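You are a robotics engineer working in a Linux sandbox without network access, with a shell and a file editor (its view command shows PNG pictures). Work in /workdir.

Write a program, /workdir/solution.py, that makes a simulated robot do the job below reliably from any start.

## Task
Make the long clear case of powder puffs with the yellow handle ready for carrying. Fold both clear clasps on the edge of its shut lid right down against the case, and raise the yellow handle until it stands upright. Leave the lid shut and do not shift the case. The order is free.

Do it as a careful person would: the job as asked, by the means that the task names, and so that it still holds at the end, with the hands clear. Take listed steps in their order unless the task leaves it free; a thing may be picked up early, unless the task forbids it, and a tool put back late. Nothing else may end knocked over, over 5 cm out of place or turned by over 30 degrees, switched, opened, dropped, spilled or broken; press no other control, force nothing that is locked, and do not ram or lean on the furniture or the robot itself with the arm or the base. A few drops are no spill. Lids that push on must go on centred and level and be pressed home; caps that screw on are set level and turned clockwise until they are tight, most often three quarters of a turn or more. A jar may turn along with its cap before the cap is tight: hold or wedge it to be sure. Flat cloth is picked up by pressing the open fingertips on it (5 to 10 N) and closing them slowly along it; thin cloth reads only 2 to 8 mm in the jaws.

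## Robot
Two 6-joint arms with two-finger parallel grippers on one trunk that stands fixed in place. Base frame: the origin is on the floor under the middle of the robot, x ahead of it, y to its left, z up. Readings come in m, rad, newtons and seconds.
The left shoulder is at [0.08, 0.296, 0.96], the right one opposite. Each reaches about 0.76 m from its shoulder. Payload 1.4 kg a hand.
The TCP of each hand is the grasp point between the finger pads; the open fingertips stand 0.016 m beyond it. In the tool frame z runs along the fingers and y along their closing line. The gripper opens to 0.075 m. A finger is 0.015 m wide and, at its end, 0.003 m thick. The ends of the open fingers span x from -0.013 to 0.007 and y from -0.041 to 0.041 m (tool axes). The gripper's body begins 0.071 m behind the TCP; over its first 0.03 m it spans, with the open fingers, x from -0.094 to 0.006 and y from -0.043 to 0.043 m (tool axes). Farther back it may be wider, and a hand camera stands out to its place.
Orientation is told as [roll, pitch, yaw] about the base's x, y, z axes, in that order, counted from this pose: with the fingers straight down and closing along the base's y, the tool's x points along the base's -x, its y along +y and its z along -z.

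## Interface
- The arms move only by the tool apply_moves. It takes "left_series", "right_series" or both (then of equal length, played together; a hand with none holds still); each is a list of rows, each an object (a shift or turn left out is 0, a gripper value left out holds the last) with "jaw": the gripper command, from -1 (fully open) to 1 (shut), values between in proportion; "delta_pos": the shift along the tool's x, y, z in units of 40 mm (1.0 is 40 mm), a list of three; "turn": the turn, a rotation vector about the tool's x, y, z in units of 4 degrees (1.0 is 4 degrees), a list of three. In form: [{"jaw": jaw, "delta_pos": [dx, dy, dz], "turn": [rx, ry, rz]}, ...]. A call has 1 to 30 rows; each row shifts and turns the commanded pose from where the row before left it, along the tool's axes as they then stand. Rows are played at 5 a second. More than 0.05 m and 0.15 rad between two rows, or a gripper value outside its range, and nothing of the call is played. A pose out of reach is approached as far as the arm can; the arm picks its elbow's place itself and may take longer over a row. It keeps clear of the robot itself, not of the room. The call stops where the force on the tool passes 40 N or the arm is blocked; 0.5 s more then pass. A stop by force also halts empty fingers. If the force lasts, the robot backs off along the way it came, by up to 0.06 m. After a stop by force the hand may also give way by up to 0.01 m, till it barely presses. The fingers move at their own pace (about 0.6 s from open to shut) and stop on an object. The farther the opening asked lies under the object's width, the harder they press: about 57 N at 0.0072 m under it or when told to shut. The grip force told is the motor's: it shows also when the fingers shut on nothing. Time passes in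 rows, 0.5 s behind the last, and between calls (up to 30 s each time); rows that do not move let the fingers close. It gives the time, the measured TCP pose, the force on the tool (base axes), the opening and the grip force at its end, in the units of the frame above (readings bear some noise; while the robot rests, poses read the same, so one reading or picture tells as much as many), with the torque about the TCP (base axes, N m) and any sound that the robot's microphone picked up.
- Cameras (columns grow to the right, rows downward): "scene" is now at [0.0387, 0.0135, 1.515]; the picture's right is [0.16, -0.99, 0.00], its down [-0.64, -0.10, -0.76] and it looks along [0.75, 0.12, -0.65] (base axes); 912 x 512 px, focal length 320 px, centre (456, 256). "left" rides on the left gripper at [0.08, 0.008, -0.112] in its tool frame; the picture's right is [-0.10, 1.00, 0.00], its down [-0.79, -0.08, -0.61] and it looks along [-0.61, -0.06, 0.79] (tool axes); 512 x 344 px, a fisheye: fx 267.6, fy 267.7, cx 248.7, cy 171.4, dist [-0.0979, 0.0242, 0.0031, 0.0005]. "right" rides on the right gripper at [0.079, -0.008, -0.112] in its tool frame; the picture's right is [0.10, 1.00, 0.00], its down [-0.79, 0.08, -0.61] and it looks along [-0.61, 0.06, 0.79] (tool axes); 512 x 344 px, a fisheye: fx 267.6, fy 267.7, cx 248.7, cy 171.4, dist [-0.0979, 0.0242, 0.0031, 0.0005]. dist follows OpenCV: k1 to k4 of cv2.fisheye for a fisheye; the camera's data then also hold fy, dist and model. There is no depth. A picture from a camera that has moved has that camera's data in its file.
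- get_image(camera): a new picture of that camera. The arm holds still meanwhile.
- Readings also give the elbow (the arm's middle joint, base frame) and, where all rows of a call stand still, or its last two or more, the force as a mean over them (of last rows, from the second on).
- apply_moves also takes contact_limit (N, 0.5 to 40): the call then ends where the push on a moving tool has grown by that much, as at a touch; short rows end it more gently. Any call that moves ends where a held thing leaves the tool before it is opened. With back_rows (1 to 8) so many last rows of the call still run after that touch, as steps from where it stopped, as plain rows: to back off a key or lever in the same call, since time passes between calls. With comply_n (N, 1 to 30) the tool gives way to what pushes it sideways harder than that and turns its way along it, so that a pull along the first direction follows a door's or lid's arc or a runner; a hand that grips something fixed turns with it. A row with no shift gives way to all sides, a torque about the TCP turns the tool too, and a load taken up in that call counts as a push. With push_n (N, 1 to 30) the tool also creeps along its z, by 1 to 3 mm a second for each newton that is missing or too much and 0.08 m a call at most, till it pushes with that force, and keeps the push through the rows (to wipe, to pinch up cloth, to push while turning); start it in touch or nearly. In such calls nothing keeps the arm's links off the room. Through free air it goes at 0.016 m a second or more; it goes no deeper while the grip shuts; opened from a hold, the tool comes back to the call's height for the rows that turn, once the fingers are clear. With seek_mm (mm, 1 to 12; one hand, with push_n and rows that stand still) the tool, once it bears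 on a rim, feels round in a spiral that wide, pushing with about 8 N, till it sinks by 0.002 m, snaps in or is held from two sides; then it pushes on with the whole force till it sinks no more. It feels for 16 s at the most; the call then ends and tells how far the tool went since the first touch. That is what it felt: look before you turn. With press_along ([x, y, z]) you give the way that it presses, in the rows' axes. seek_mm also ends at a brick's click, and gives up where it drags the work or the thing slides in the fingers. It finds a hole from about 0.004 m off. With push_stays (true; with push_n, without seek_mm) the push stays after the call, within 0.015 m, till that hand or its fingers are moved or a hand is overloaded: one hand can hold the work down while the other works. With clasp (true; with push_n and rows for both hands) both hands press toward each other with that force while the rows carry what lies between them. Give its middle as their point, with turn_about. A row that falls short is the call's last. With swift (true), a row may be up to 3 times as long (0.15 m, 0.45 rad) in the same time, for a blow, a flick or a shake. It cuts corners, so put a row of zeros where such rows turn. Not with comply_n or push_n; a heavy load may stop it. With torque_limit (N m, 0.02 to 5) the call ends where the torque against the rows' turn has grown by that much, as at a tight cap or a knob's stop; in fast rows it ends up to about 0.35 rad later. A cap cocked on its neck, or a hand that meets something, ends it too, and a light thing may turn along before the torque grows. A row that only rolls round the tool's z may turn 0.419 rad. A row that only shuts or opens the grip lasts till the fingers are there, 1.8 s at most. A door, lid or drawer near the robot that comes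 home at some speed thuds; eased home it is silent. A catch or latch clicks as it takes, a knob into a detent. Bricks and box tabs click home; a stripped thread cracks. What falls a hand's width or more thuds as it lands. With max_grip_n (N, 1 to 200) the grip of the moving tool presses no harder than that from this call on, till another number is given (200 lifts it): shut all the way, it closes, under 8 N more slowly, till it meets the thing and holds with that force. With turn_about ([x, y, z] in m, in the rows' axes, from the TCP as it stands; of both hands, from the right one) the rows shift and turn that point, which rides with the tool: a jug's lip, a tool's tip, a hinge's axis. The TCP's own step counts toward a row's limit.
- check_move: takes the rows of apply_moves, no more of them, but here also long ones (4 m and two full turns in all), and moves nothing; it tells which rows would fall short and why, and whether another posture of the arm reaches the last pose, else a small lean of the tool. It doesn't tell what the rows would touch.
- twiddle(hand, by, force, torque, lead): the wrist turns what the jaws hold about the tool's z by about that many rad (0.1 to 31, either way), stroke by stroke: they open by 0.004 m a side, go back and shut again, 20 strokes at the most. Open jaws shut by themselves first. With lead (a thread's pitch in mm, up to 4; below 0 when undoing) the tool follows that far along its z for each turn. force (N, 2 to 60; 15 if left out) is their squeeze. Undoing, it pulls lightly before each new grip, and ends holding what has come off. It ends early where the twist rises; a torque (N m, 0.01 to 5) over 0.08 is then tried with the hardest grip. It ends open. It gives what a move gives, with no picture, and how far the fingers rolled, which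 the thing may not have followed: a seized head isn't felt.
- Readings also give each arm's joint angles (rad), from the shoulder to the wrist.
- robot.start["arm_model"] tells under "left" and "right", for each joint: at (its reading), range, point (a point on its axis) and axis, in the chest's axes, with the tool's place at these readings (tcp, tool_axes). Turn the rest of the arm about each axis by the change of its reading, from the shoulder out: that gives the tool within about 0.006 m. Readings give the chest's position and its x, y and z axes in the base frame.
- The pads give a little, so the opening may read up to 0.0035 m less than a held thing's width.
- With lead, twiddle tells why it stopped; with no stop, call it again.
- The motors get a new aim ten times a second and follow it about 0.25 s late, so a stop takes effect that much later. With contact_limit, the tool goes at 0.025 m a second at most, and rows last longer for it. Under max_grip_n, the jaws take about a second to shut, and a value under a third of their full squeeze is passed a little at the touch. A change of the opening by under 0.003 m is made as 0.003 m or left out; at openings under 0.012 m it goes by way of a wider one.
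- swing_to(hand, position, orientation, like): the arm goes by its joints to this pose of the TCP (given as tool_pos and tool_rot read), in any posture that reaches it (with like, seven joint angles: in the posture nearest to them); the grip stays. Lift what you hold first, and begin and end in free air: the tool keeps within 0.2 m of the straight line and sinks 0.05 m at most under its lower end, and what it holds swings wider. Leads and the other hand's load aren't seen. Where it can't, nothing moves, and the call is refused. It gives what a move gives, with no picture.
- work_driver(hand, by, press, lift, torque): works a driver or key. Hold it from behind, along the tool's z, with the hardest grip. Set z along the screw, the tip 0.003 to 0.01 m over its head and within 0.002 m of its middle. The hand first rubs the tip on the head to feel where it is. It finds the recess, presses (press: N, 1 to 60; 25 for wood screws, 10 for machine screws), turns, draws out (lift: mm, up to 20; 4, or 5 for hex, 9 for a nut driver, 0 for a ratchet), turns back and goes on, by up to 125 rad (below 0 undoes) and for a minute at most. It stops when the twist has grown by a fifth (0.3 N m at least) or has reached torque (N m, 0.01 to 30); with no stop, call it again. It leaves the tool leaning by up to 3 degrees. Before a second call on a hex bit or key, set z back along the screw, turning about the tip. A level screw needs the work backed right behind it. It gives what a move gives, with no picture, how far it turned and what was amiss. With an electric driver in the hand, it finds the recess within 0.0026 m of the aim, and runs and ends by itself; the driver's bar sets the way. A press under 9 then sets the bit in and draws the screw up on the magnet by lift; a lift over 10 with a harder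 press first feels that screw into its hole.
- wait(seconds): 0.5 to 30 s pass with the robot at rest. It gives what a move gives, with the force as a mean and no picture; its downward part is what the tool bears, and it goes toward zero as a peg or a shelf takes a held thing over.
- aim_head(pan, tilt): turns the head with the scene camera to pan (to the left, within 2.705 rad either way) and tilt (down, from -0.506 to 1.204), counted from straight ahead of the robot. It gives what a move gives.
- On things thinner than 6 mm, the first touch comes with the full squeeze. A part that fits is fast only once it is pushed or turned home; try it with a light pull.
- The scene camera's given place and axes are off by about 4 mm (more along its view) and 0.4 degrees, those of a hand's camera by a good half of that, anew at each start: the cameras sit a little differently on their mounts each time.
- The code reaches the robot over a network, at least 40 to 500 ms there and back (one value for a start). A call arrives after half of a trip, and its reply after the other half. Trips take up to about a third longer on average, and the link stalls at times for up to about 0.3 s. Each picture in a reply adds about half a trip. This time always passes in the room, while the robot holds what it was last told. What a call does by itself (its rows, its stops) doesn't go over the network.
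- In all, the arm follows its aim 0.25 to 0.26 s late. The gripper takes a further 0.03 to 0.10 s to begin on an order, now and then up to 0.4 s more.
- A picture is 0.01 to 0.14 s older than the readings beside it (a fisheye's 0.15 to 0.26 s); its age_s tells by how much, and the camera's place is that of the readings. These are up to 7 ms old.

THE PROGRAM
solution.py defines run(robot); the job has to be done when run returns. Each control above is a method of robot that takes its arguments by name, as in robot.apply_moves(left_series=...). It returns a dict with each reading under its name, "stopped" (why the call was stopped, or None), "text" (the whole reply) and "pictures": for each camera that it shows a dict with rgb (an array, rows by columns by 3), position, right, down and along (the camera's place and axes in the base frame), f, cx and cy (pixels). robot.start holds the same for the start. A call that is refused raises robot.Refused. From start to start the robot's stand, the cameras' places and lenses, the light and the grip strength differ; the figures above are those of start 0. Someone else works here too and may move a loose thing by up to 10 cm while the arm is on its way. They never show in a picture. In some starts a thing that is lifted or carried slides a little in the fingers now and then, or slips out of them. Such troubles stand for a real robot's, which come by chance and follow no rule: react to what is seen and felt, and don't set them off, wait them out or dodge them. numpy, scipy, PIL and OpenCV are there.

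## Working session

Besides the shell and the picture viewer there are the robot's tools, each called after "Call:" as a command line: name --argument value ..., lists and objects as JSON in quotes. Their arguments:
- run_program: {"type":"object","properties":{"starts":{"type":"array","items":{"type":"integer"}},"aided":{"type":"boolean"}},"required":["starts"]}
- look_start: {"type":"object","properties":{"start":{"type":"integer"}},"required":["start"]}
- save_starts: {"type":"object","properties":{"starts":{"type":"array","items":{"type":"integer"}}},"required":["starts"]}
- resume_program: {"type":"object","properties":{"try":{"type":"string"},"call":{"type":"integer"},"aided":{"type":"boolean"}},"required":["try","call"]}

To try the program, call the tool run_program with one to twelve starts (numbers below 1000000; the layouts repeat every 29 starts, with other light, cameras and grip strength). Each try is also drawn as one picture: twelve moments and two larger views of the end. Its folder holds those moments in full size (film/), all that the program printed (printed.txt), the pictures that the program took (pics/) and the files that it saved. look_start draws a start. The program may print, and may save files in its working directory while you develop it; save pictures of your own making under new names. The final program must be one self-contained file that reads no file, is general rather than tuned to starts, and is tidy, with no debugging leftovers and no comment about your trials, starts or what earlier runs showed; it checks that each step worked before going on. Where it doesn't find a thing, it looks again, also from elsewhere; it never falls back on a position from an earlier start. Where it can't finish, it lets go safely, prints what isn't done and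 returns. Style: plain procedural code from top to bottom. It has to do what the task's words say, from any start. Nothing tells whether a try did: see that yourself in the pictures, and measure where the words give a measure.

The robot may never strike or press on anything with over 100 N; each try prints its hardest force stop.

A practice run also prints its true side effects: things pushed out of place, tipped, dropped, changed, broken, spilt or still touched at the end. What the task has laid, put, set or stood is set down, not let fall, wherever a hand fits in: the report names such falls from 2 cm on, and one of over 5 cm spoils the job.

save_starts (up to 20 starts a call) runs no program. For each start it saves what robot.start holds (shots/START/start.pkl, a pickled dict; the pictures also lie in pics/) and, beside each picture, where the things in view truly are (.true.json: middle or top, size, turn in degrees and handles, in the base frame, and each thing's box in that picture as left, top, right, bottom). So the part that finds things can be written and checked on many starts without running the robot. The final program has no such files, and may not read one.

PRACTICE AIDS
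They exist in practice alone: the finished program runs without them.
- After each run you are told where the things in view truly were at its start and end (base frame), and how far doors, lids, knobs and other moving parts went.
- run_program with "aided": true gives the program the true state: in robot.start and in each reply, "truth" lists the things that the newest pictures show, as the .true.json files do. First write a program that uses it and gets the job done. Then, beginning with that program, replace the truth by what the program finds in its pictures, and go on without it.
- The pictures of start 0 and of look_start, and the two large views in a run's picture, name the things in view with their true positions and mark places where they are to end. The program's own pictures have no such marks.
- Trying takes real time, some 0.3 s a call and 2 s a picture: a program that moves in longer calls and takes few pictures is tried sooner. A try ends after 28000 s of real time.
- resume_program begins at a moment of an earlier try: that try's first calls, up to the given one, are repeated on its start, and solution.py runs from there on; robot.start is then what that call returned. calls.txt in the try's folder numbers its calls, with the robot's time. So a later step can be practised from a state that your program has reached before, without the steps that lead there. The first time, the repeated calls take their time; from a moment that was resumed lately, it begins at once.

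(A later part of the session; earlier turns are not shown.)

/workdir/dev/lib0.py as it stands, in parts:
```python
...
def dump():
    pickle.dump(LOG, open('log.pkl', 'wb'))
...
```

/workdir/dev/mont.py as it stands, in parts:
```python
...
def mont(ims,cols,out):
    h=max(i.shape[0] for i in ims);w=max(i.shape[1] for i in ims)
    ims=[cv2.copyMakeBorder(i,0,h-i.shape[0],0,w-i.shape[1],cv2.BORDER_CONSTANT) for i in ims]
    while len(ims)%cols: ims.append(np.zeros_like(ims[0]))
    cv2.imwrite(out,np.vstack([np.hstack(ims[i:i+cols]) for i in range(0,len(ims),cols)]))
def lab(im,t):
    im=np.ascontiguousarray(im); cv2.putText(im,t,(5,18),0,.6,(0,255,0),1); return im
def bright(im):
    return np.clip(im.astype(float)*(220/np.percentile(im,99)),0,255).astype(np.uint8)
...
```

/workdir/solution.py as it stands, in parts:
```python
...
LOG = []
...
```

```bash
cd /workdir/dev; cat > head.py <<'E'
import cv2
import numpy as np
from scipy.ndimage import gaussian_filter1d, map_coordinates
from scipy.optimize import least_squares
from scipy.spatial.transform import Rotation as Rot

E
cat > vision.py <<'E'
# The case's own frame: origin midway between the handle's pivots, x along the case (to the
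# right when facing the clasps), y toward the lid's hinge, z up. Lengths in m.
DIM = dict(span=0.0538, reach=0.0355, la=0.1326, lb=0.048, lz=-0.0065, ra=0.1326, rb=0.048, rz=-0.0223,
           pitch=0.042, dz=-0.022, cw=0.0154, c0=-0.0525, z0=-0.009, c1=-0.0741, z1=-0.0137)
CLASP_X = 0.074
CLASP_PIVOT = np.array([0.0, -0.053, -0.013])
CLASP_OPEN = np.radians(75)
X, Y, Z = np.eye(3)


def turn(axis, angle):
    return Rot.from_rotvec(np.asarray(axis) * angle).as_matrix()


def camera_axes(pic):
    return np.array([pic["right"], pic["down"], pic["along"]]).T


def project(pic, points):
    p = (points - pic["position"]) @ camera_axes(pic)
    if pic.get("model") == "fisheye":
        off = np.maximum(np.hypot(p[..., 0], p[..., 1]), 1e-9)
        angle = np.arctan2(off, p[..., 2])
        scale = angle * np.polyval([*pic["dist"][::-1], 1], angle ** 2) / off
    else:
        scale = 1 / np.maximum(p[..., 2], 1e-3)
    return p[..., :2] * scale[..., None] * [pic["f"], pic.get("fy", pic["f"])] + [pic["cx"], pic["cy"]]


def rays(pic, pixels):
    p = (pixels - [pic["cx"], pic["cy"]]) / [pic["f"], pic.get("fy", pic["f"])]
    if pic.get("model") == "fisheye":
        off = np.maximum(np.linalg.norm(p, axis=1), 1e-9)
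        angle = off
        for _ in range(8):
            angle = off / np.polyval([*pic["dist"][::-1], 1], angle ** 2)
        d = np.column_stack([p * (np.sin(angle) / off)[:, None], np.cos(angle)])
    else:
        d = np.column_stack([p, np.ones(len(p))])
    d = d @ camera_axes(pic).T
    return d / np.linalg.norm(d, axis=1, keepdims=True)


def sample(image, pixels, outside=0.0):
    return map_coordinates(image, [pixels[..., 1], pixels[..., 0]], order=1, cval=outside)


def prepare(pic):
    """Adds to a picture its brightness, its yellowness and where the dark hands hide the view."""
    rgb = cv2.GaussianBlur(pic["rgb"].astype(np.float32), (0, 0), 0.6)
    grey = rgb.mean(axis=2)
    pale = rgb[grey >= np.percentile(grey, 60)]
    white = np.median(pale, axis=0)
    r, g, b = np.moveaxis(rgb / white, 2, 0)
    yellow = (np.minimum(r, 1.5 * g) - b) / (r + b + 0.15) * (g < 1.02 * r)
    dark = (grey < 0.36 * white.mean()) & (yellow < 0.2)
    return dict(pic, position=np.asarray(pic["position"], float), grey=grey / white.mean(),
                yellow=yellow, dark=dark, mask=yellow > 0.27)


def handle_corners(angle):
    a, r = DIM["span"], DIM["reach"]
    y, z = r * np.cos(angle), r * np.sin(angle)
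    return np.array([[-a, 0, 0], [-a, y, z], [a, y, z], [a, 0, 0]])


def clasp_corners(side, angle):
    w = DIM["cw"]
    plate = np.array([[-w, DIM["c0"], DIM["z0"]], [-w, DIM["c1"], DIM["z1"]],
                      [w, DIM["c1"], DIM["z1"]], [w, DIM["c0"], DIM["z0"]]])
    return (plate - CLASP_PIVOT) @ turn(X, CLASP_OPEN - angle).T + CLASP_PIVOT + side * CLASP_X * X


def along(a, b, count):
    """Points spread over the line from a to b, and the line's direction at each."""
    a, b = np.asarray(a, float), np.asarray(b, float)
    points = a + np.outer((np.arange(count) + 0.5) / count, b - a)
    return np.hstack([points, np.tile((b - a) / np.linalg.norm(b - a), (count, 1))])


def bright_lines():
    """The lid's top edge, the rim and the dividers, which show as thin bright lines."""
    lines = []
    for a, b, z in ((DIM["la"], DIM["lb"], DIM["lz"]), (DIM["ra"], DIM["rb"], DIM["rz"])):
        lines += [along([-0.052, -b, z], [0.052, -b, z], 12)]
        for s in (-1, 1):
            lines += [along([s * 0.096, -b, z], [s * 0.126, -b, z], 4), along([s * a, -0.042, z], [s * a, 0.042, z], 9)]
    for k in range(-2, 3):
        lines += [along([k * DIM["pitch"], -0.042, DIM["dz"]], [k * DIM["pitch"], 0.036, DIM["dz"]], 7)]
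    return np.vstack(lines)


def clasp_outline(side, angle):
    c = clasp_corners(side, angle)
    return np.vstack([along(c[k], c[(k + 1) % 4], 5) for k in range(4)])


def place(case, points):
    return case["pos"] + points @ case["rot"].T


def shifted(case, step, about):
    """The case shifted by step[:3], turned by step[3:6] about a point, its handle by step[6]."""
    q = turn(step[3:6], 1)
    return dict(case, pos=about + q @ (case["pos"] - about) + step[:3], rot=q @ case["rot"],
                handle=case["handle"] + step[6])


def handle_distance(pic, case, dirs):
    """How far each ray passes from the middle line of the handle, in m."""
    corners = place(case, handle_corners(case["handle"])) - pic["position"]
    best = np.full(len(dirs), np.inf)
    for a, b in zip(corners, corners[1:]):
        start = a - dirs * (dirs @ a)[:, None]
        run = b - a - dirs * (dirs @ (b - a))[:, None]
        t = np.clip(-(start * run).sum(1) / ((run * run).sum(1) + 1e-12), 0, 1)
        best = np.minimum(best, np.linalg.norm(start + t[:, None] * run, axis=1))
    return best


def handle_misfit(pic, blob):
    """A function that tells, in pixels, how a case's handle and a yellow blob disagree."""
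    pixels = np.argwhere(blob)[:, ::-1].astype(float)
    pixels = pixels[::1 + len(pixels) // 400]
    dirs = rays(pic, pixels)
    hidden = cv2.dilate(pic["dark"].astype(np.uint8), np.ones((5, 5), np.uint8)) > 0
    gap = cv2.distanceTransform((~(blob | hidden)).astype(np.uint8), cv2.DIST_L2, 5)

    def misfit(case):
        c = place(case, handle_corners(case["handle"]))
        scale = pic["f"] / np.linalg.norm(c.mean(0) - pic["position"])
        line = np.vstack([np.linspace(a, b, 8) for a, b in zip(c, c[1:])])
        off = handle_distance(pic, case, dirs) * scale
        return np.concatenate([off * np.sqrt(40 / len(dirs)) / max(1, 0.002 * scale),
                               sample(gap, project(pic, line))])
    return misfit


def profiles(pic, case, lines, reach):
    """Brightness across model lines: pixel places, normals, offsets in pixels, values, usable ones."""
    points = place(case, lines[:, :3])
    at = project(pic, points)
    run = project(pic, points + 0.001 * lines[:, 3:] @ case["rot"].T) - at
    run /= np.linalg.norm(run, axis=1, keepdims=True) + 1e-9
    normal = run[:, ::-1] * [1, -1]
    step = np.maximum(0.5, 0.0004 * pic["f"] / np.linalg.norm(points - pic["position"], axis=1))
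    offsets = step[:, None] * np.arange(-reach - 6, reach + 7)
    grid = at[:, None] + offsets[..., None] * normal[:, None]
    values = np.mean([sample(pic["grey"], grid + k * (step[:, None] * run)[:, None]) for k in (-4, -2, 0, 2, 4)], axis=0)
    middle = grid[:, reach:reach + 13]
    usable = sample((pic["dark"] | pic["mask"]).astype(np.float32), middle, 1).max(1) < 0.3
    return at, normal, offsets, values, usable


def line_evidence(pic, case, reach):
    """Model points, and how much each offset across their line looks like that line (0 to 1)."""
    lines = bright_lines()
    at, normal, offsets, values, usable = profiles(pic, case, lines, reach)
    parts = [(lines, at, normal, offsets, -gaussian_filter1d(values, 2.5, order=2) / 0.003 * usable[:, None])]
    for side, angle in zip((-1, 1), case["clasps"]):
        lines = clasp_outline(side, angle)
        at, normal, offsets, values, usable = profiles(pic, case, lines, reach)
        inward = np.sign(((at.mean(0) - at) * normal).sum(1)) * usable
        parts.append((lines, at, normal, offsets, gaussian_filter1d(values, 2, order=1) / 0.02 * inward[:, None]))
    lines, at, normal, offsets, strength = (np.concatenate(p) for p in zip(*parts))
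    strength = np.maximum(strength[:, 6:-6], 0)
    return lines[:, :3], at, normal, offsets[:, 6:-6], strength / (1 + strength)


def fit_case(pic, blob, guess, about, spread):
    """Fits the case to a picture, from a guess that is good to within spread (see shifted)."""
    misfit = handle_misfit(pic, blob)
    rough = least_squares(lambda s: np.r_[misfit(shifted(guess, s * spread, about)), s], np.zeros(7),
                          loss="soft_l1", f_scale=2, max_nfev=40)
    state, doubt = rough.x, np.linalg.inv(rough.jac.T @ rough.jac)
    random = np.random.default_rng(0)

    # The handle alone leaves the case's lean open: try many poses against the clear parts.
    case = shifted(guess, state * spread, about)
    points, at, normal, offsets, strength = line_evidence(pic, case, 40)
    slopes = np.array([((project(pic, place(shifted(guess, (state + 0.01 * e) * spread, about), points)) - at)
                        * normal).sum(1) / 0.01 for e in np.eye(7)]) / (offsets[:, 1] - offsets[:, 0])
    centre, cloud, inverse = np.zeros(7), 4 * doubt, np.linalg.inv(doubt)
    for blur in (2.5, 2, 1.5, 1, 0.7, 0.5):
        tries = random.multivariate_normal(centre, cloud, 4000)
        index = np.clip(np.rint(tries @ slopes).astype(int) + 40, 0, 80)
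        score = gaussian_filter1d(strength, blur)[np.arange(len(points)), index].sum(1)
        best = tries[np.argsort(0.15 * ((tries @ inverse) * tries).sum(1) - score)[:40]]
        centre, cloud = best[:10].mean(0), 1.5 * np.cov(best.T) + 1e-4 * doubt
    state = state + centre

    for reach in (5, 4, 3):
        points, at, normal, offsets, strength = line_evidence(pic, shifted(guess, state * spread, about), reach)
        peak = strength ** 4 + 1e-12
        found = at + normal * ((peak * offsets).sum(1) / peak.sum(1))[:, None]
        weight = strength.max(1) / (offsets[:, 1] - offsets[:, 0])

        def errors(s):
            case = shifted(guess, s * spread, about)
            return np.r_[((project(pic, place(case, points)) - found) * normal).sum(1) * weight, misfit(case), s]
        state = least_squares(errors, state, loss="soft_l1", max_nfev=10).x
    case = shifted(guess, state * spread, about)
    strength = line_evidence(pic, case, 1)[4].max(1)
    return dict(case, support=strength.sum(), misfit=np.sqrt(np.mean(misfit(case) ** 2)))
E
cat > vt.py <<'E'
exec(open('/workdir/dev/head.py').read()); exec(open('/workdir/dev/vision.py').read())
from mont import *
import pickle,time
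np.set_printoptions(precision=4,suppress=True,linewidth=170)
def true_case(r):
    T={x['name']:x for x in r['truth']}; h=T['carry handle']
    u=np.array(h['axis']);u/=np.linalg.norm(u)
    return dict(pos=np.array(h['pivot']),rot=np.array([u,np.cross(Z,u),Z]).T,handle=np.radians(h['now']),clasps=[np.radians(T[k]['now']) if k in T else CLASP_OPEN for k in('left clasp','right clasp')])
def show(pic,case,f=2,crop=None):
    im=cv2.resize(bright(pic['rgb'][:,:,::-1]),None,fx=f,fy=f,interpolation=cv2.INTER_CUBIC)
    c=handle_corners(case['handle'])
    P=np.vstack([bright_lines(),clasp_outline(-1,case['clasps'][0]),clasp_outline(1,case['clasps'][1])]+[along(a,b,6) for a,b in zip(c,c[1:])])
    Q=(project(pic,place(case,P[:,:3]))+.5)*f-.5
    for q in Q: cv2.circle(im,tuple(np.int32(np.clip(q,-1e5,1e5)*16)),20,(0,0,255),-1,cv2.LINE_AA,4)
    if crop:
        x,y=np.int32(np.clip(Q.mean(0)-np.array(crop)/2,0,np.array(im.shape[1::-1])-crop)); im=im[y:y+crop[1],x:x+crop[0]]
    return im[::-1,::-1] if pic.get('model') else im
def rel(case,T,tcp):
    # where the tool truly is minus where it reads, in the case's axes
    p=case['rot'].T@(tcp-case['pos'])-T['rot'].T@(tcp-T['pos'])
    return p*1000,np.degrees(Rot.from_matrix(case['rot'].T@T['rot']).as_rotvec())
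E
cat > t1.py <<'E'
from vt import *
L=dict(pickle.load(open('../runs/004_start1/log.pkl','rb')))
ims=[];out=[]
for t,h in zip('abcdefghijk',['right']*6+['left']*5):
    T=true_case(L[t+'_scene']); pic=prepare(L[t]['pictures'][h]); tcp=np.array(L[t+'_move'][h+'_tool_pos'])
    t0=time.time()
    blob=pic['mask'].copy(); near=handle_distance(pic,T,rays(pic,np.argwhere(blob)[:,::-1].astype(float)))<.05
    blob[blob]=near
    c=fit_case(pic,blob,T,tcp,np.array([.01]*3+[.07]*3+[.01]))
    print(t,*rel(c,T,tcp),'%.1f %.2f %.1fs'%(c['support'],c['misfit'],time.time()-t0))
    ims.append(lab(show(pic,c,1.5,(512,344)),t)); out.append((pic,blob,c,tcp))
mont(ims,3,'../v/a.png')
pickle.dump(out,open('fits1.pkl','wb'))
E
python3 t1.py
```

```text
a [ 2.9095 -5.0893 -3.6461] [-1.3271  2.3967 -2.7301] 80.6 0.45 0.1s
b [ 6.1823 -6.2625 -3.0969] [-1.9175  3.1104 -1.7701] 72.3 0.36 0.1s
c [ 4.9418 -3.7834 -4.7476] [-2.0614  1.3636 -3.8904] 54.1 0.48 0.1s
d [ 2.8017  2.6022 -5.7156] [-0.6212  2.5707 -3.0846] 43.3 0.33 0.1s
e [ 2.9439 -5.192  -7.503 ] [-3.0164  2.7967 -1.8483] 81.0 0.45 0.1s
f [ 0.0152 -4.0883 -1.8762] [-1.2255  2.257  -2.9815] 72.5 0.41 0.1s
g [ -7.234    5.9121 -14.1977] [-0.4404  6.2666  2.7684] 67.2 0.54 0.1s
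h [-11.5604  18.3465 -10.0947] [-0.1626  7.3     2.3096] 77.0 0.42 0.1s
i [  4.4212  18.943  -25.1687] [-0.89    6.1076  2.663 ] 74.2 0.59 0.1s
j [-11.411    8.7199 -19.3883] [-3.9952  6.3529  2.354 ] 71.0 0.45 0.1s
k [-13.5833   3.2448 -14.7591] [-3.1931  6.7323  1.6103] 76.8 0.43 0.1s
```

View /workdir/v/a.png

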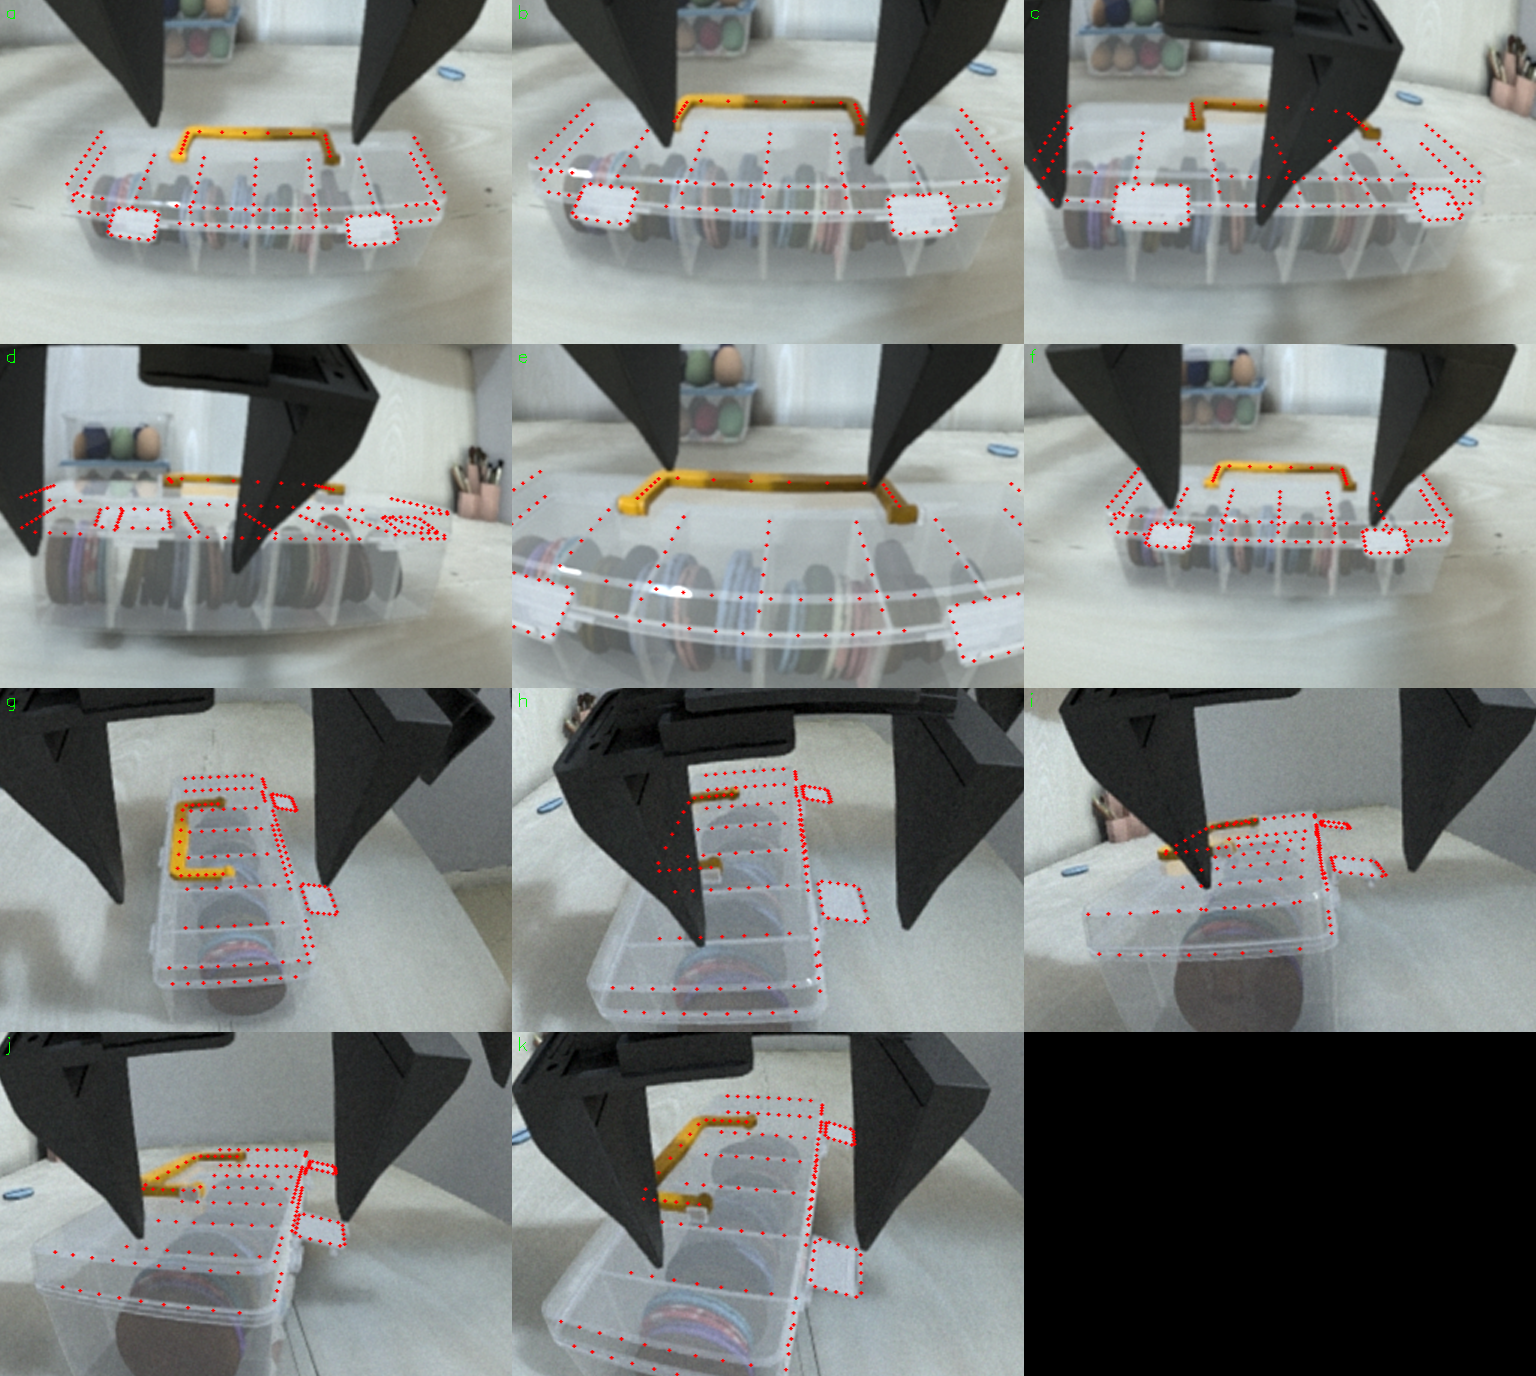

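```bash
cd /workdir/dev; cat > ba1.py <<'E'
from vt import *
import sys
data=[d for f in sys.argv[1:] for d in pickle.load(open(f,'rb'))]
names=list(DIM); 
cases=[d[2] for d in data]
def allpts(case): return np.vstack([bright_lines(),clasp_outline(-1,case['clasps'][0]),clasp_outline(1,case['clasps'][1])])[:,:3]
for reach in (6,6,5,4,3,3):
    meas=[]
    for (pic,blob,_,tcp),case in zip(data,cases):
        points, at, normal, offsets, strength = line_evidence(pic, case, reach)
        peak = strength ** 6 + 1e-12
        meas.append((at + normal * ((peak * offsets).sum(1) / peak.sum(1))[:, None],normal,strength.max(1) / (offsets[:, 1] - offsets[:, 0]),handle_misfit(pic,blob)))
    x0=np.array([DIM[k] for k in names]); n=len(names)
    def res(x):
        DIM.update(zip(names,x0+x[:n]*.001)); r=[x[:n]*.3]
        for i,((pic,blob,_,tcp),case,(found,normal,w,mf)) in enumerate(zip(data,cases,meas)):
            c=shifted(case,np.r_[x[n+6*i:n+6*i+6]*np.array([.001]*3+[.01]*3),0],tcp)
            r+=[((project(pic,place(c,allpts(c)))-found)*normal).sum(1)*w,mf(c)]
        return np.concatenate(r)
    s=least_squares(res,np.zeros(n+6*len(data)),loss='soft_l1',max_nfev=6)
    res(s.x)
    cases=[shifted(c,np.r_[s.x[n+6*i:n+6*i+6]*np.array([.001]*3+[.01]*3),0],d[3]) for i,(c,d) in enumerate(zip(cases,data))]
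    print({k:round(float(v),4) for k,v in DIM.items()},round(s.cost))
E
python3 ba1.py fits1.pkl
```

```text
{'span': 0.054, 'reach': 0.0384, 'la': 0.132, 'lb': 0.0451, 'lz': -0.0066, 'ra': 0.1331, 'rb': 0.0458, 'rz': -0.022, 'pitch': 0.0434, 'dz': -0.0228, 'cw': 0.0158, 'c0': -0.0501, 'z0': -0.0093, 'c1': -0.071, 'z1': -0.0159} 728
{'span': 0.054, 'reach': 0.0388, 'la': 0.1319, 'lb': 0.0448, 'lz': -0.0066, 'ra': 0.1331, 'rb': 0.0455, 'rz': -0.0219, 'pitch': 0.0435, 'dz': -0.0229, 'cw': 0.0159, 'c0': -0.0497, 'z0': -0.0093, 'c1': -0.0705, 'z1': -0.0164} 724
{'span': 0.0538, 'reach': 0.0388, 'la': 0.1319, 'lb': 0.0448, 'lz': -0.0066, 'ra': 0.133, 'rb': 0.0456, 'rz': -0.0218, 'pitch': 0.0435, 'dz': -0.023, 'cw': 0.0159, 'c0': -0.0497, 'z0': -0.0093, 'c1': -0.0705, 'z1': -0.0164} 665
{'span': 0.0538, 'reach': 0.0388, 'la': 0.1318, 'lb': 0.0448, 'lz': -0.0066, 'ra': 0.1329, 'rb': 0.0456, 'rz': -0.0217, 'pitch': 0.0435, 'dz': -0.023, 'cw': 0.0158, 'c0': -0.0497, 'z0': -0.0093, 'c1': -0.0704, 'z1': -0.0163} 584
{'span': 0.0539, 'reach': 0.0392, 'la': 0.1317, 'lb': 0.0444, 'lz': -0.0067, 'ra': 0.1329, 'rb': 0.0453, 'rz': -0.0217, 'pitch': 0.0435, 'dz': -0.023, 'cw': 0.0158, 'c0': -0.0494, 'z0': -0.0093, 'c1': -0.0701, 'z1': -0.0163} 479
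{'span': 0.0539, 'reach': 0.0394, 'la': 0.1317, 'lb': 0.0442, 'lz': -0.0068, 'ra': 0.1328, 'rb': 0.0452, 'rz': -0.0216, 'pitch': 0.0435, 'dz': -0.023, 'cw': 0.0158, 'c0': -0.0492, 'z0': -0.0093, 'c1': -0.0699, 'z1': -0.0163} 472
```

```bash
cd /workdir/dev; python3 - <<'E'
import re
s=open('vision.py').read()
a=s.index('DIM = dict');b=s.index('CLASP_X')
s=s[:a]+'''DIM = dict(span=0.054, reach=0.036, la=0.1318, lb=0.0476, lz=-0.0067, ra=0.1329, rb=0.0486, rz=-0.0217,
           pitch=0.0435, dz=-0.023, cw=0.0158, c0=-0.0526, z0=-0.0093, c1=-0.0733, z1=-0.0163)
'''+s[b:]
s=s.replace("return np.array([[-a, 0, 0], [-a, y, z], [a, y, z], [a, 0, 0]])","return np.array([[-a, -0.07 * y, -0.07 * z], [-a, y, z], [a, y, z], [a, -0.07 * y, -0.07 * z]])")
open('vision.py','w').write(s)
E
cat > tips.py <<'E'
from vt import *
DOWN=np.diag([-1.,1,-1])
for h in('left','right'):
  out=[]
  for s in range(29):
    d=pickle.load(open(f'../shots/{s}/start.pkl','rb')); pic=prepare(d['pictures'][h])
    p=np.array(d[h+'_tool_pos']);R=Rot.from_euler('xyz',d[h+'_tool_rot']).as_matrix()@DOWN
    row=[]
    for sg in(-1,1):
        q=project(pic,p+R@np.array([0,sg*.039,.016])); x,y=np.int32(q)
        g=pic['grey'][y-18:y+18,x-16:x+16]
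        bg=np.median(g[:5]); fg=np.percentile(g[-6:],10)
        m=(g<(bg+fg)/2); n,l=cv2.connectedComponents(m.astype(np.uint8)); k=np.bincount(l[-1][m[-1]],minlength=1).argmax()
        ys,xs=np.nonzero(l==k); t=np.array([xs[ys<=ys.min()+2].mean()+x-16,ys.min()-.5+y-18])
        r=rays(pic,t[None])[0]@R; c=(pic['position']-p)@R
        row+=list((c+r*(.016-c[2])/r[2])[:2]*1000)+[bg/fg]
    out.append(row)
  out=np.array(out); print(h,np.median(out,0),1.48*np.median(abs(out-np.median(out,0)),0)); print(out[:8].round(1))
E
python3 tips.py
```

```text
left [  4.8061 -39.9922   4.1373   5.0086  38.5383   4.322 ] [1.9948 1.2007 0.3165 1.9479 1.6766 0.4688]
[[  7.3 -40.7   4.5   6.9  38.    4.3]
 [  4.8 -39.8   4.    4.5  39.7   4.9]
 [  4.4 -41.4   4.6   4.4  39.    4. ]
 [  8.2 -40.5   4.1   7.6  38.4   4.5]
 [  8.4 -38.5   4.2   8.   39.3   4.1]
 [  4.3 -38.3   5.    4.   42.3   4.4]
 [  3.5 -40.9   4.8   4.   36.3   3.5]
 [  4.1 -42.2   4.1   4.   39.2   5.6]]
right [  5.8915 -39.5403   2.8201   5.8812  39.4582   3.7547] [1.8173 1.2503 0.6116 1.5019 1.3416 0.2473]
[[  0.  -44.2   2.2   0.3  36.7   3.6]
 [  5.6 -38.8   3.5   5.4  39.5   4. ]
 [  5.9 -38.7   3.4   5.9  42.2   4. ]
 [  9.4 -39.5   2.1   9.4  40.7   3.5]
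 [  7.3 -41.4   4.4   7.3  39.6   3.8]
 [  5.9 -38.6   3.1   5.5  39.2   4.7]
 [  4.8 -39.9   2.    4.3  36.9   3.6]
 [  5.8 -44.4   2.5   5.2  35.3   3.9]]
```

```bash
cd /workdir/dev; cat > exp.py <<'E'
import pickle
np.set_printoptions(precision=1, suppress=True, linewidth=200)
DOWN = np.diag([-1., 1., -1.]); TIP = np.array([.005, 0, .016]); LOG = []; S = {}
def pose_of(r, h):
    return np.array(r[h+'_tool_pos']), Rot.from_euler('xyz', r[h+'_tool_rot']).as_matrix() @ DOWN
def aim(yaw, tilt, lean=0): return turn(Z, np.radians(yaw)+np.pi/2) @ turn(Y, -np.radians(tilt)) @ turn(X, np.radians(lean)) @ DOWN
def rows_between(p0, R0, p1, R1, step=0.03, jaw=None, n=1):
    w = Rot.from_matrix(R0.T@R1).as_rotvec()
    n = int(max(n, np.ceil(np.linalg.norm(p1-p0)/step), np.ceil(np.linalg.norm(w)/.12)))
    rows = []; R = R0
    for i in range(n):
        row = {'delta_pos': (R.T@(p1-p0)/n/0.04).tolist(), 'turn': (np.degrees(w)/n/4).tolist()}
        if jaw is not None: row['jaw'] = jaw
        rows.append(row); R = R@turn(w, 1/n)
    return rows
def true_case(r):
    T = S.setdefault('T', {}); T.update({x['name']: x for x in r['truth']}); h = T['carry handle']
    u = np.array(h['axis']); u = u/np.linalg.norm(u)
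    return dict(pos=np.array(h['pivot']), rot=np.array([u, np.cross(Z, u), Z]).T, handle=np.radians(h['now']), clasps=[np.radians(T[k]['now']) if k in T else CLASP_OPEN for k in ('left clasp', 'right clasp')])
def begin(robot):
    S['robot'] = robot; S['r'] = robot.start; S['T0'] = true_case(robot.start)
    S['cmd'] = {h: pose_of(robot.start, h) for h in ('left', 'right')}
    S['case'] = {h: dict(S['T0']) for h in ('left', 'right')}
    LOG.append(('start', robot.start))
def tip(h):
    p, R = pose_of(S['r'], h); c = S['case'][h]
    return (p+R@TIP-c['pos'])@c['rot']
def report(tag, h):
    r = S['r']; T = true_case(r); T0 = S['T0']
    c = S['case'][h]; p, R = S['cmd'][h]
    extra = [l for l in r['text'].split('\n') if not l.startswith(('t:', 'left_', 'right_', 'chest', 'head', 'left joints', 'right joints'))]
    print(tag, h[0], 't%.0f' % r['t'], 'cmd', (p+R@TIP-c['pos'])@c['rot']*1000, 'tip', tip(h)*1000, 'F', np.array(r[h+'_contact_force'])@T0['rot'], 'gap %.1f' % (1000*r[h+'_finger_gap']),
          '| case', (T['pos']-T0['pos'])@T0['rot']*1000, '%.1f' % np.degrees(Rot.from_matrix(T0['rot'].T@T['rot']).as_rotvec()[2]), 'H %.0f' % np.degrees(T['handle']), np.degrees(T['clasps']), *extra)
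def go(h, tag, pts, R=None, jaw=None, step=.03, n=1, **kw):
    c = S['case'][h]; rows = []; p0, R0 = S['cmd'][h]
    pts = np.atleast_2d(pts)
    for i, pt in enumerate(pts):
        R1 = R0 if R is None else c['rot']@(R[i] if isinstance(R, list) else R)
        p1 = place(c, pt/1000.)-R1@TIP
        rows += rows_between(p0, R0, p1, R1, step, jaw, n); p0, R0 = p1, R1
    r = S['r'] = S['robot'].apply_moves(**{h+'_series': rows}, **kw)
    S['cmd'][h] = (p0, R0) if not r['stopped'] and not any('reach' in k for k in r) else pose_of(r, h)
    LOG.append((tag+'_move', r)); report(tag, h)
    return r
def snap(cam, tag):
    r = S['robot'].get_image(camera=cam); LOG.append((tag, dict(S['r'], pictures=r['pictures'], truth=r['truth']))); true_case(r); return r
def look(h, tag, wide=False):
    r = snap(h, tag); pic = prepare(r['pictures'][h]); T = true_case(r)
    g = dict(S['case'][h], clasps=T['clasps'], handle=T['handle']); tcp = pose_of(S['r'], h)[0]
    blob = pic['mask'].copy(); blob[blob] = handle_distance(pic, g, rays(pic, np.argwhere(blob)[:, ::-1].astype(float))) < .05
    c = S['case'][h] = fit_case(pic, blob, g, tcp, np.array([.01]*3+[.07 if wide else .03]*3+[.01]))
    LOG[-1][1]['fit'] = c
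    print('  look', tag, 'tip', tip(h)*1000, 'err', (c['rot'].T@(tcp-c['pos'])-T['rot'].T@(tcp-T['pos']))*1000, np.degrees(Rot.from_matrix(c['rot'].T@T['rot']).as_rotvec()), 'sup %.0f mis %.2f' % (c['support'], c['misfit']), 'H %.0f' % np.degrees(T['handle']), np.degrees(T['clasps']))
def dump(): pickle.dump(LOG, open('log.pkl', 'wb'))
E
cat > e1.py <<'E'
def run(robot):
    begin(robot)
    go('right', 'r0', [0,-100,100], aim(0,35)); look('right', 'r0', True)
    go('left', 'l0', [-190,-40,70], aim(-90,30)); look('left', 'l0', True)
    go('right', 'r1', [74,-68,20], aim(0,35), jaw=1); look('right', 'r1')
    go('right', 'r2', [74,-68,0]); look('right', 'r2')
    for i, p in enumerate([(-68,-10),(-68,-18),(-67,-25),(-64,-29),(-60,-30),(-56,-30),(-52,-30),(-47,-30),(-42,-30)]):
        go('right', f'c{i}', [74,*p], step=.004); look('right', f'c{i}'); S['case']['right'] = [l for t, l in LOG if t == 'r2'][0]['fit']
        if i in (2, 5, 8): snap('left', f'c{i}L')
    go('right', 'back', [[74,-80,-20],[74,-90,30]]); look('right', 'back'); snap('left', 'endL')
    dump()
E
cat head.py vision.py exp.py e1.py > ../solution.py
```

```text
(no output)
```

Call:
run_program --starts '[1]' --aided true

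```text
start 1: the program ran to its end; ended at 24 s after 32 calls; force stops 0; side effects: none; picture: runs/005_start1/film.png
truly, at the start (base frame, m): left clasp middle [0.42, 0.029, 0.817], turned to 74.8 degrees (shut 0.0, open 100.0); right clasp middle [0.524, -0.075, 0.817], turned to 74.8 degrees (shut 0.0, open 100.0); carry handle middle [0.537, 0.042, 0.829], turned to -0.0 degrees (shut 0.0, open 90.0); stained powder puff middle [0.425, 0.101, 0.779]; powder puff middle [0.433, 0.093, 0.778]; powder puff middle [0.443, 0.09, 0.779]; powder puff middle [0.449, 0.085, 0.78]; powder puff middle [0.457, 0.068, 0.777]; powder puff middle [0.466, 0.066, 0.776]; powder puff middle [0.472, 0.061, 0.78]; powder puff middle [0.475, 0.051, 0.777]; powder puff middle [0.49, 0.048, 0.778]; puff case lid middle [0.516, 0.021, 0.822], turned to -0.0 degrees (shut 0.0, open 184.0); powder puff middle [0.49, 0.036, 0.777]; powder puff middle [0.508, 0.033, 0.779]; powder puff middle [0.508, 0.021, 0.777]
truly, at the end (base frame, m): left clasp middle [0.43, 0.031, 0.817], turned to 74.8 degrees (shut 0.0, open 100.0); right clasp middle [0.544, -0.063, 0.81], turned to 35.9 degrees (shut 0.0, open 100.0); carry handle middle [0.546, 0.053, 0.829], turned to -0.0 degrees (shut 0.0, open 90.0); puff case lid middle [0.527, 0.031, 0.822], turned to -0.0 degrees (shut 0.0, open 184.0); powder puff middle [0.549, -0.002, 0.776]; stained powder puff middle [0.563, -0.009, 0.777]; powder puff middle [0.544, 0.004, 0.777]; powder puff middle [0.58, -0.021, 0.775]; powder puff middle [0.576, -0.007, 0.782]; powder puff middle [0.598, -0.039, 0.778]; powder puff middle [0.54, 0.014, 0.778]; stained powder puff middle [0.429, 0.102, 0.779]; powder puff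 middle [0.531, 0.019, 0.775]; powder puff middle [0.438, 0.095, 0.778]; powder puff middle [0.519, 0.03, 0.777]; powder puff middle [0.448, 0.093, 0.779]
truly, parts that move: left clasp turns from 0 (shut) to 100 (open) degrees: 74.8 at the start, 74.8 to 74.8 on the way, 74.8 at the end; right clasp turns from 0 (shut) to 100 (open) degrees: 74.8 at the start, 35.9 to 74.8 on the way, 35.9 at the end; carry handle turns from 0 (shut) to 90 (open) degrees: -0 at the start, -0 to -0 on the way, -0 at the end; puff case lid turns from 0 (shut) to 184 (open) degrees: -0 at the start, -0 to -0 on the way, -0 at the end
 [ 74. -68.  -0.] tip [ 73.8 -66.    7.2] F [-0.3  1.7  2.2] gap 0.0 | case [0. 0. 0.] 0.0 H -0 [74.8 74.8]
  look r2 tip [ 74.6 -66.5   7.8] err [ 1.6 -6.5 -3.5] [-0.9  2.6 -2.6] sup 70 mis 0.40 H -0 [74.8 74.8]
c0 r t10 cmd [ 74. -68. -10.] tip [ 74.8 -66.1  -3.6] F [-1.1 -0.3  3.1] gap 0.0 | case [0. 0. 0.] 0.0 H -0 [74.8 74.8]
  look c0 tip [ 75.9 -66.2  -3.6] err [ 2.3 -6.9 -3.7] [-0.3  2.8 -2.4] sup 64 mis 0.41 H -0 [74.8 74.8]
c1 r t11 cmd [ 74. -68. -18.] tip [ 75.1 -65.7 -11.7] F [1.  3.3 1.9] gap 0.0 | case [0. 0. 0.] 0.0 H -0 [74.8 69.1]
  look c1 tip [ 76.7 -65.8 -11.8] err [ 2.3 -7.1 -3.8] [-0.1  2.7 -2.5] sup 62 mis 0.34 H -0 [74.8 69. ]
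c2 r t12 cmd [ 74. -67. -25.] tip [ 75.1 -64.6 -15. ] F [-0.3  1.6  3.1] gap 0.0 | case [0.  1.4 0. ] 0.0 H -0 [74.8 54.7]
  look c2 tip [ 76.6 -64.9 -15.1] err [ 2.1 -6.1 -3.8] [ 0.   2.8 -2.6] sup 60 mis 0.34 H -0 [74.8 54.6]
c3 r t14 cmd [ 74. -64. -29.] tip [ 75.1 -63.6 -15.4] F [-2.7 -5.7  3.8] gap 0.0 | case [0.  1.4 0. ] 0.4 H -0 [74.8 53.9]
  look c3 tip [ 76.4 -64.8 -14.9] err [ 2.4 -6.4 -3.3] [ 0.   2.7 -2.4] sup 60 mis 0.35 H -0 [74.8 53.9]
c4 r t16 cmd [ 74. -60. -30.] tip [ 75.7 -58.7 -15.1] F [-1.6 -5.4  3.9] gap 0.0 | case [0.7 4.9 0. ] 1.2 H -0 [74.8 53.6]
  look c4 tip [ 76.4 -64.4 -14.9] err [ 3.5 -6.3 -3.6] [ 0.1  2.8 -2.4] sup 60 mis 0.34 H -0 [74.8 53.6]
c5 r t17 cmd [ 74. -56. -30.] tip [ 76.8 -52.9 -15.2] F [-1.8 -6.4  4.1] gap 0.0 | case [1.4 8.5 0. ] 2.4 H -0 [74.8 53.1]
  look c5 tip [ 76.2 -63.6 -15.1] err [ 4.3 -6.3 -3.8] [ 0.2  2.9 -2.3] sup 61 mis 0.40 H -0 [74.8 53.1]
c6 r t18 cmd [ 74. -52. -30.] tip [ 78.3 -47.  -15. ] F [-1.9 -5.6  2.8] gap 0.0 | case [ 2.1 12.   0. ] 3.7 H -0 [74.8 52.8]
  look c6 tip [ 75.3 -55.5 -18.4] err [ 4.8  0.8 -7.4] [0.5 4.2 0.7] sup 59 mis 0.43 H -0 [74.8 52.8]
c7 r t20 cmd [ 74. -47. -30.] tip [ 79.  -41.9 -15.1] F [ -4.2 -10.5   3.8] gap 0.0 | case [ 1.4 15.6  0. ] 5.3 H -0 [74.8 52.7]
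  look c7 tip [ 75.1 -53.9 -18.6] err [ 4.9  3.  -7.7] [0.6 4.3 1.5] sup 58 mis 0.43 H -0 [74.8 52.7]
c8 r t21 cmd [ 74. -42. -30.] tip [ 79.4 -36.9 -14.9] F [-3.3 -9.8  2.1] gap 0.0 | case [ 0.  18.4  0. ] 6.1 H -0 [74.8 53.1]
  look c8 tip [ 76.  -63.7 -14.5] err [ 4.1 -7.8 -3.8] [ 0.2  2.9 -2.5] sup 62 mis 0.38 H -0 [74.8 53.1]
back r t23 cmd [ 74. -90.  30.] tip [ 71.8 -92.9  21.4] F [-0.4  0.3 -2.9] gap 0.0 | case [ 0.7 14.8  0. ] 5.3 H -0 [74.8 35.9]
  look back tip [  62.6 -110.1   19.8] err [ 2.4 -2.5 -4.6] [-0.6  3.1 -1.4] sup 67 mis 0.41 H -0 [74.8 35.9]
```

```bash
cd /workdir; head -12 runs/005_start1/printed.txt | cut -c1-220; cd dev; cat > sh.py <<'E'
from vt import *
import sys
L=pickle.load(open(f'../runs/{sys.argv[1]}/log.pkl','rb')); want=sys.argv[2].split(',')
x0,y0,w,h,f=map(int,sys.argv[3].split(',')) if len(sys.argv)>3 else (0,0,512,344,1)
ims=[]
for t,r in L[1:]:
    if t in want or want==['all']:
        for c,p in r.get('pictures',{}).items():
            im=bright(p['rgb'][::-1,::-1,::-1] if c!='scene' else p['rgb'][:,:,::-1])
            ims.append(lab(cv2.resize(im[y0:y0+h,x0:x0+w],None,fx=f,fy=f,interpolation=cv2.INTER_CUBIC),t))
mont(ims,max(1,1560//(w*f)),'../v/a.png')
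E
python3 sh.py 005_start1 r2,c2,c2L,c8,c8L,endL 130,90,256,172,2
```

```text
r0 r t2 cmd [  -0. -100.  100.] tip [  0.7 -99.4 107. ] F [-0.4 -2.6  0.2] gap 74.9 | case [0. 0. 0.] 0.0 H -0 [74.8 74.8]
  look r0 tip [   2.3 -106.2  102.7] err [ 2.1 -6.8 -4.3] [-0.3  2.6 -2.3] sup 87 mis 0.45 H -0 [74.8 74.8]
l0 l t5 cmd [-190.  -40.   70.] tip [-189.   -39.7   68.9] F [6.4 1.8 0.9] gap 74.9 | case [0. 0. 0.] 0.0 H -0 [74.8 74.8]
  look l0 tip [-180.6  -29.2   48.7] err [ 10.6  11.1 -19.9] [-2.4  7.6  3.3] sup 45 mis 0.77 H -0 [74.8 74.8]
r1 r t7 cmd [ 74. -68.  20.] tip [ 73.  -70.9  21.6] F [-3.6 -7.6  0.7] gap 0.0 | case [0. 0. 0.] 0.0 H -0 [74.8 74.8]
  look r1 tip [ 74.6 -66.8  25.2] err [ 1.7 -5.8 -4.1] [-0.6  2.8 -2.3] sup 74 mis 0.45 H -0 [74.8 74.8]
r2 r t8 cmd [ 74. -68.  -0.] tip [ 73.8 -66.    7.2] F [-0.3  1.7  2.2] gap 0.0 | case [0. 0. 0.] 0.0 H -0 [74.8 74.8]
  look r2 tip [ 74.6 -66.5   7.8] err [ 1.6 -6.5 -3.5] [-0.9  2.6 -2.6] sup 70 mis 0.40 H -0 [74.8 74.8]
c0 r t10 cmd [ 74. -68. -10.] tip [ 74.8 -66.1  -3.6] F [-1.1 -0.3  3.1] gap 0.0 | case [0. 0. 0.] 0.0 H -0 [74.8 74.8]
  look c0 tip [ 75.9 -66.2  -3.6] err [ 2.3 -6.9 -3.7] [-0.3  2.8 -2.4] sup 64 mis 0.41 H -0 [74.8 74.8]
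c1 r t11 cmd [ 74. -68. -18.] tip [ 75.1 -65.7 -11.7] F [1.  3.3 1.9] gap 0.0 | case [0. 0. 0.] 0.0 H -0 [74.8 69.1]
  look c1 tip [ 76.7 -65.8 -11.8] err [ 2.3 -7.1 -3.8] [-0.1  2.7 -2.5] sup 62 mis 0.34 H -0 [74.8 69. ]
```

View /workdir/v/a.png

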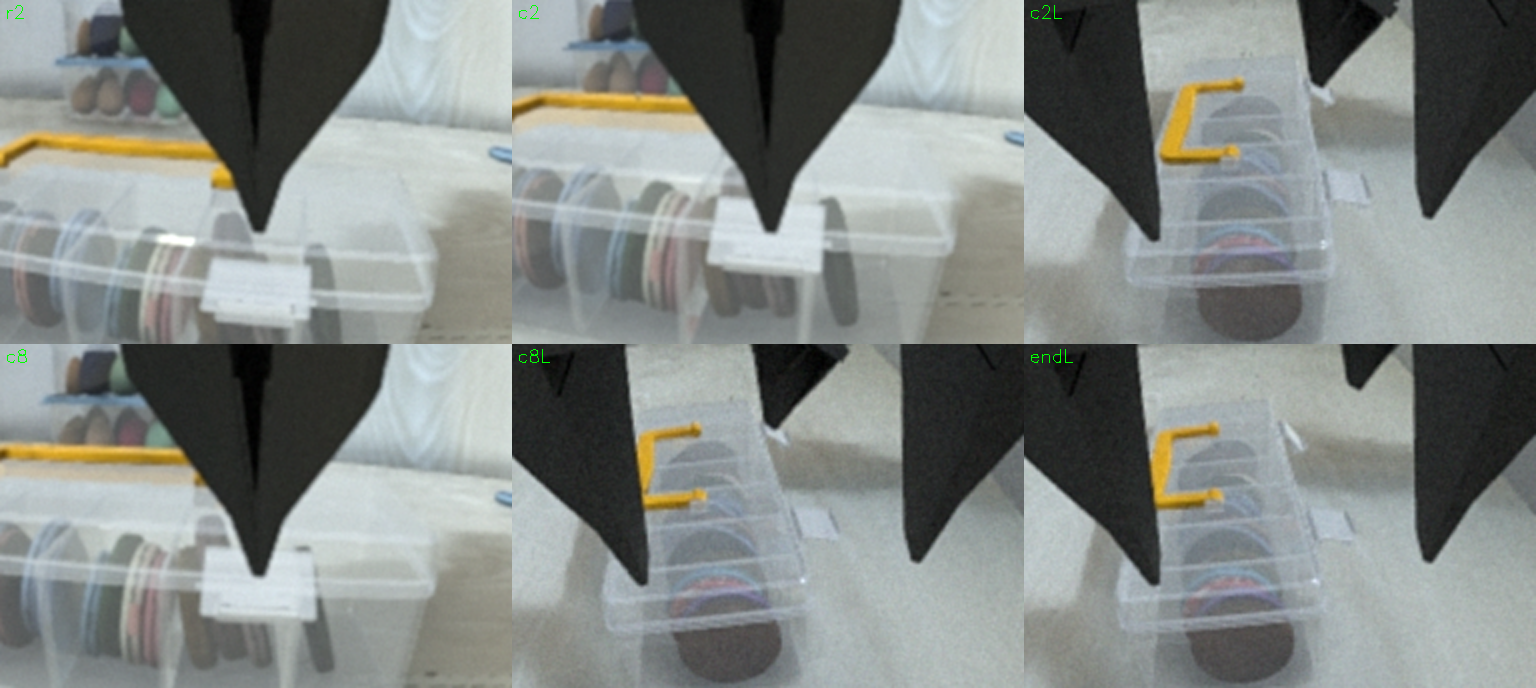

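```bash
cd /workdir/dev; cat >> exp.py <<'E'
def press(h, tag, n, d, rows=5, **kw):
    R = S['cmd'][h][1]; d = (S['case'][h]['rot']@np.array(d, float))@R
    r = S['r'] = S['robot'].apply_moves(**{h+'_series': [{}]*rows}, push_n=n, press_along=(d/np.linalg.norm(d)).tolist(), **kw)
    LOG.append((tag+'_move', r)); report(tag, h); return r
E
cat > e2.py <<'E'
def run(robot):
    begin(robot)
    go('right', 'r0', [30,-130,80], aim(0,40)); look('right', 'r0', True)
    go('left', 'l0', [-100,0,80], aim(-90,40)); look('left', 'l0', True)
    go('left', 'l1', [10,-12,25], aim(-90,40), jaw=0); look('left', 'l1')
    go('left', 'l2', [15,-12,0]); look('left', 'l2')
    press('left', 'hold', 15, [0,0,-1], 15, push_stays=True); look('left', 'hold'); snap('scene', 'holdS')
    go('right', 'r1', [74,-72,15], aim(0,50), jaw=1); look('right', 'r1')
    go('right', 'r2', [74,-72,-5]); look('right', 'r2')
    for i, p in enumerate([(-72,-20),(-71,-30),(-70,-40),(-66,-42),(-60,-42),(-54,-42),(-48,-42),(-42,-42),(-36,-42)]):
        go('right', f'c{i}', [74,*p], step=.004); look('right', f'c{i}'); S['case']['right'] = [l for t, l in LOG if t == 'r2'][0]['fit']
        if i in (2, 5, 8): snap('left', f'c{i}L')
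    go('right', 'back', [[74,-80,-35],[74,-90,30]]); look('right', 'back'); snap('left', 'endL')
    dump()
E
cat head.py vision.py exp.py e2.py > ../solution.py
```

```text
(no output)
```

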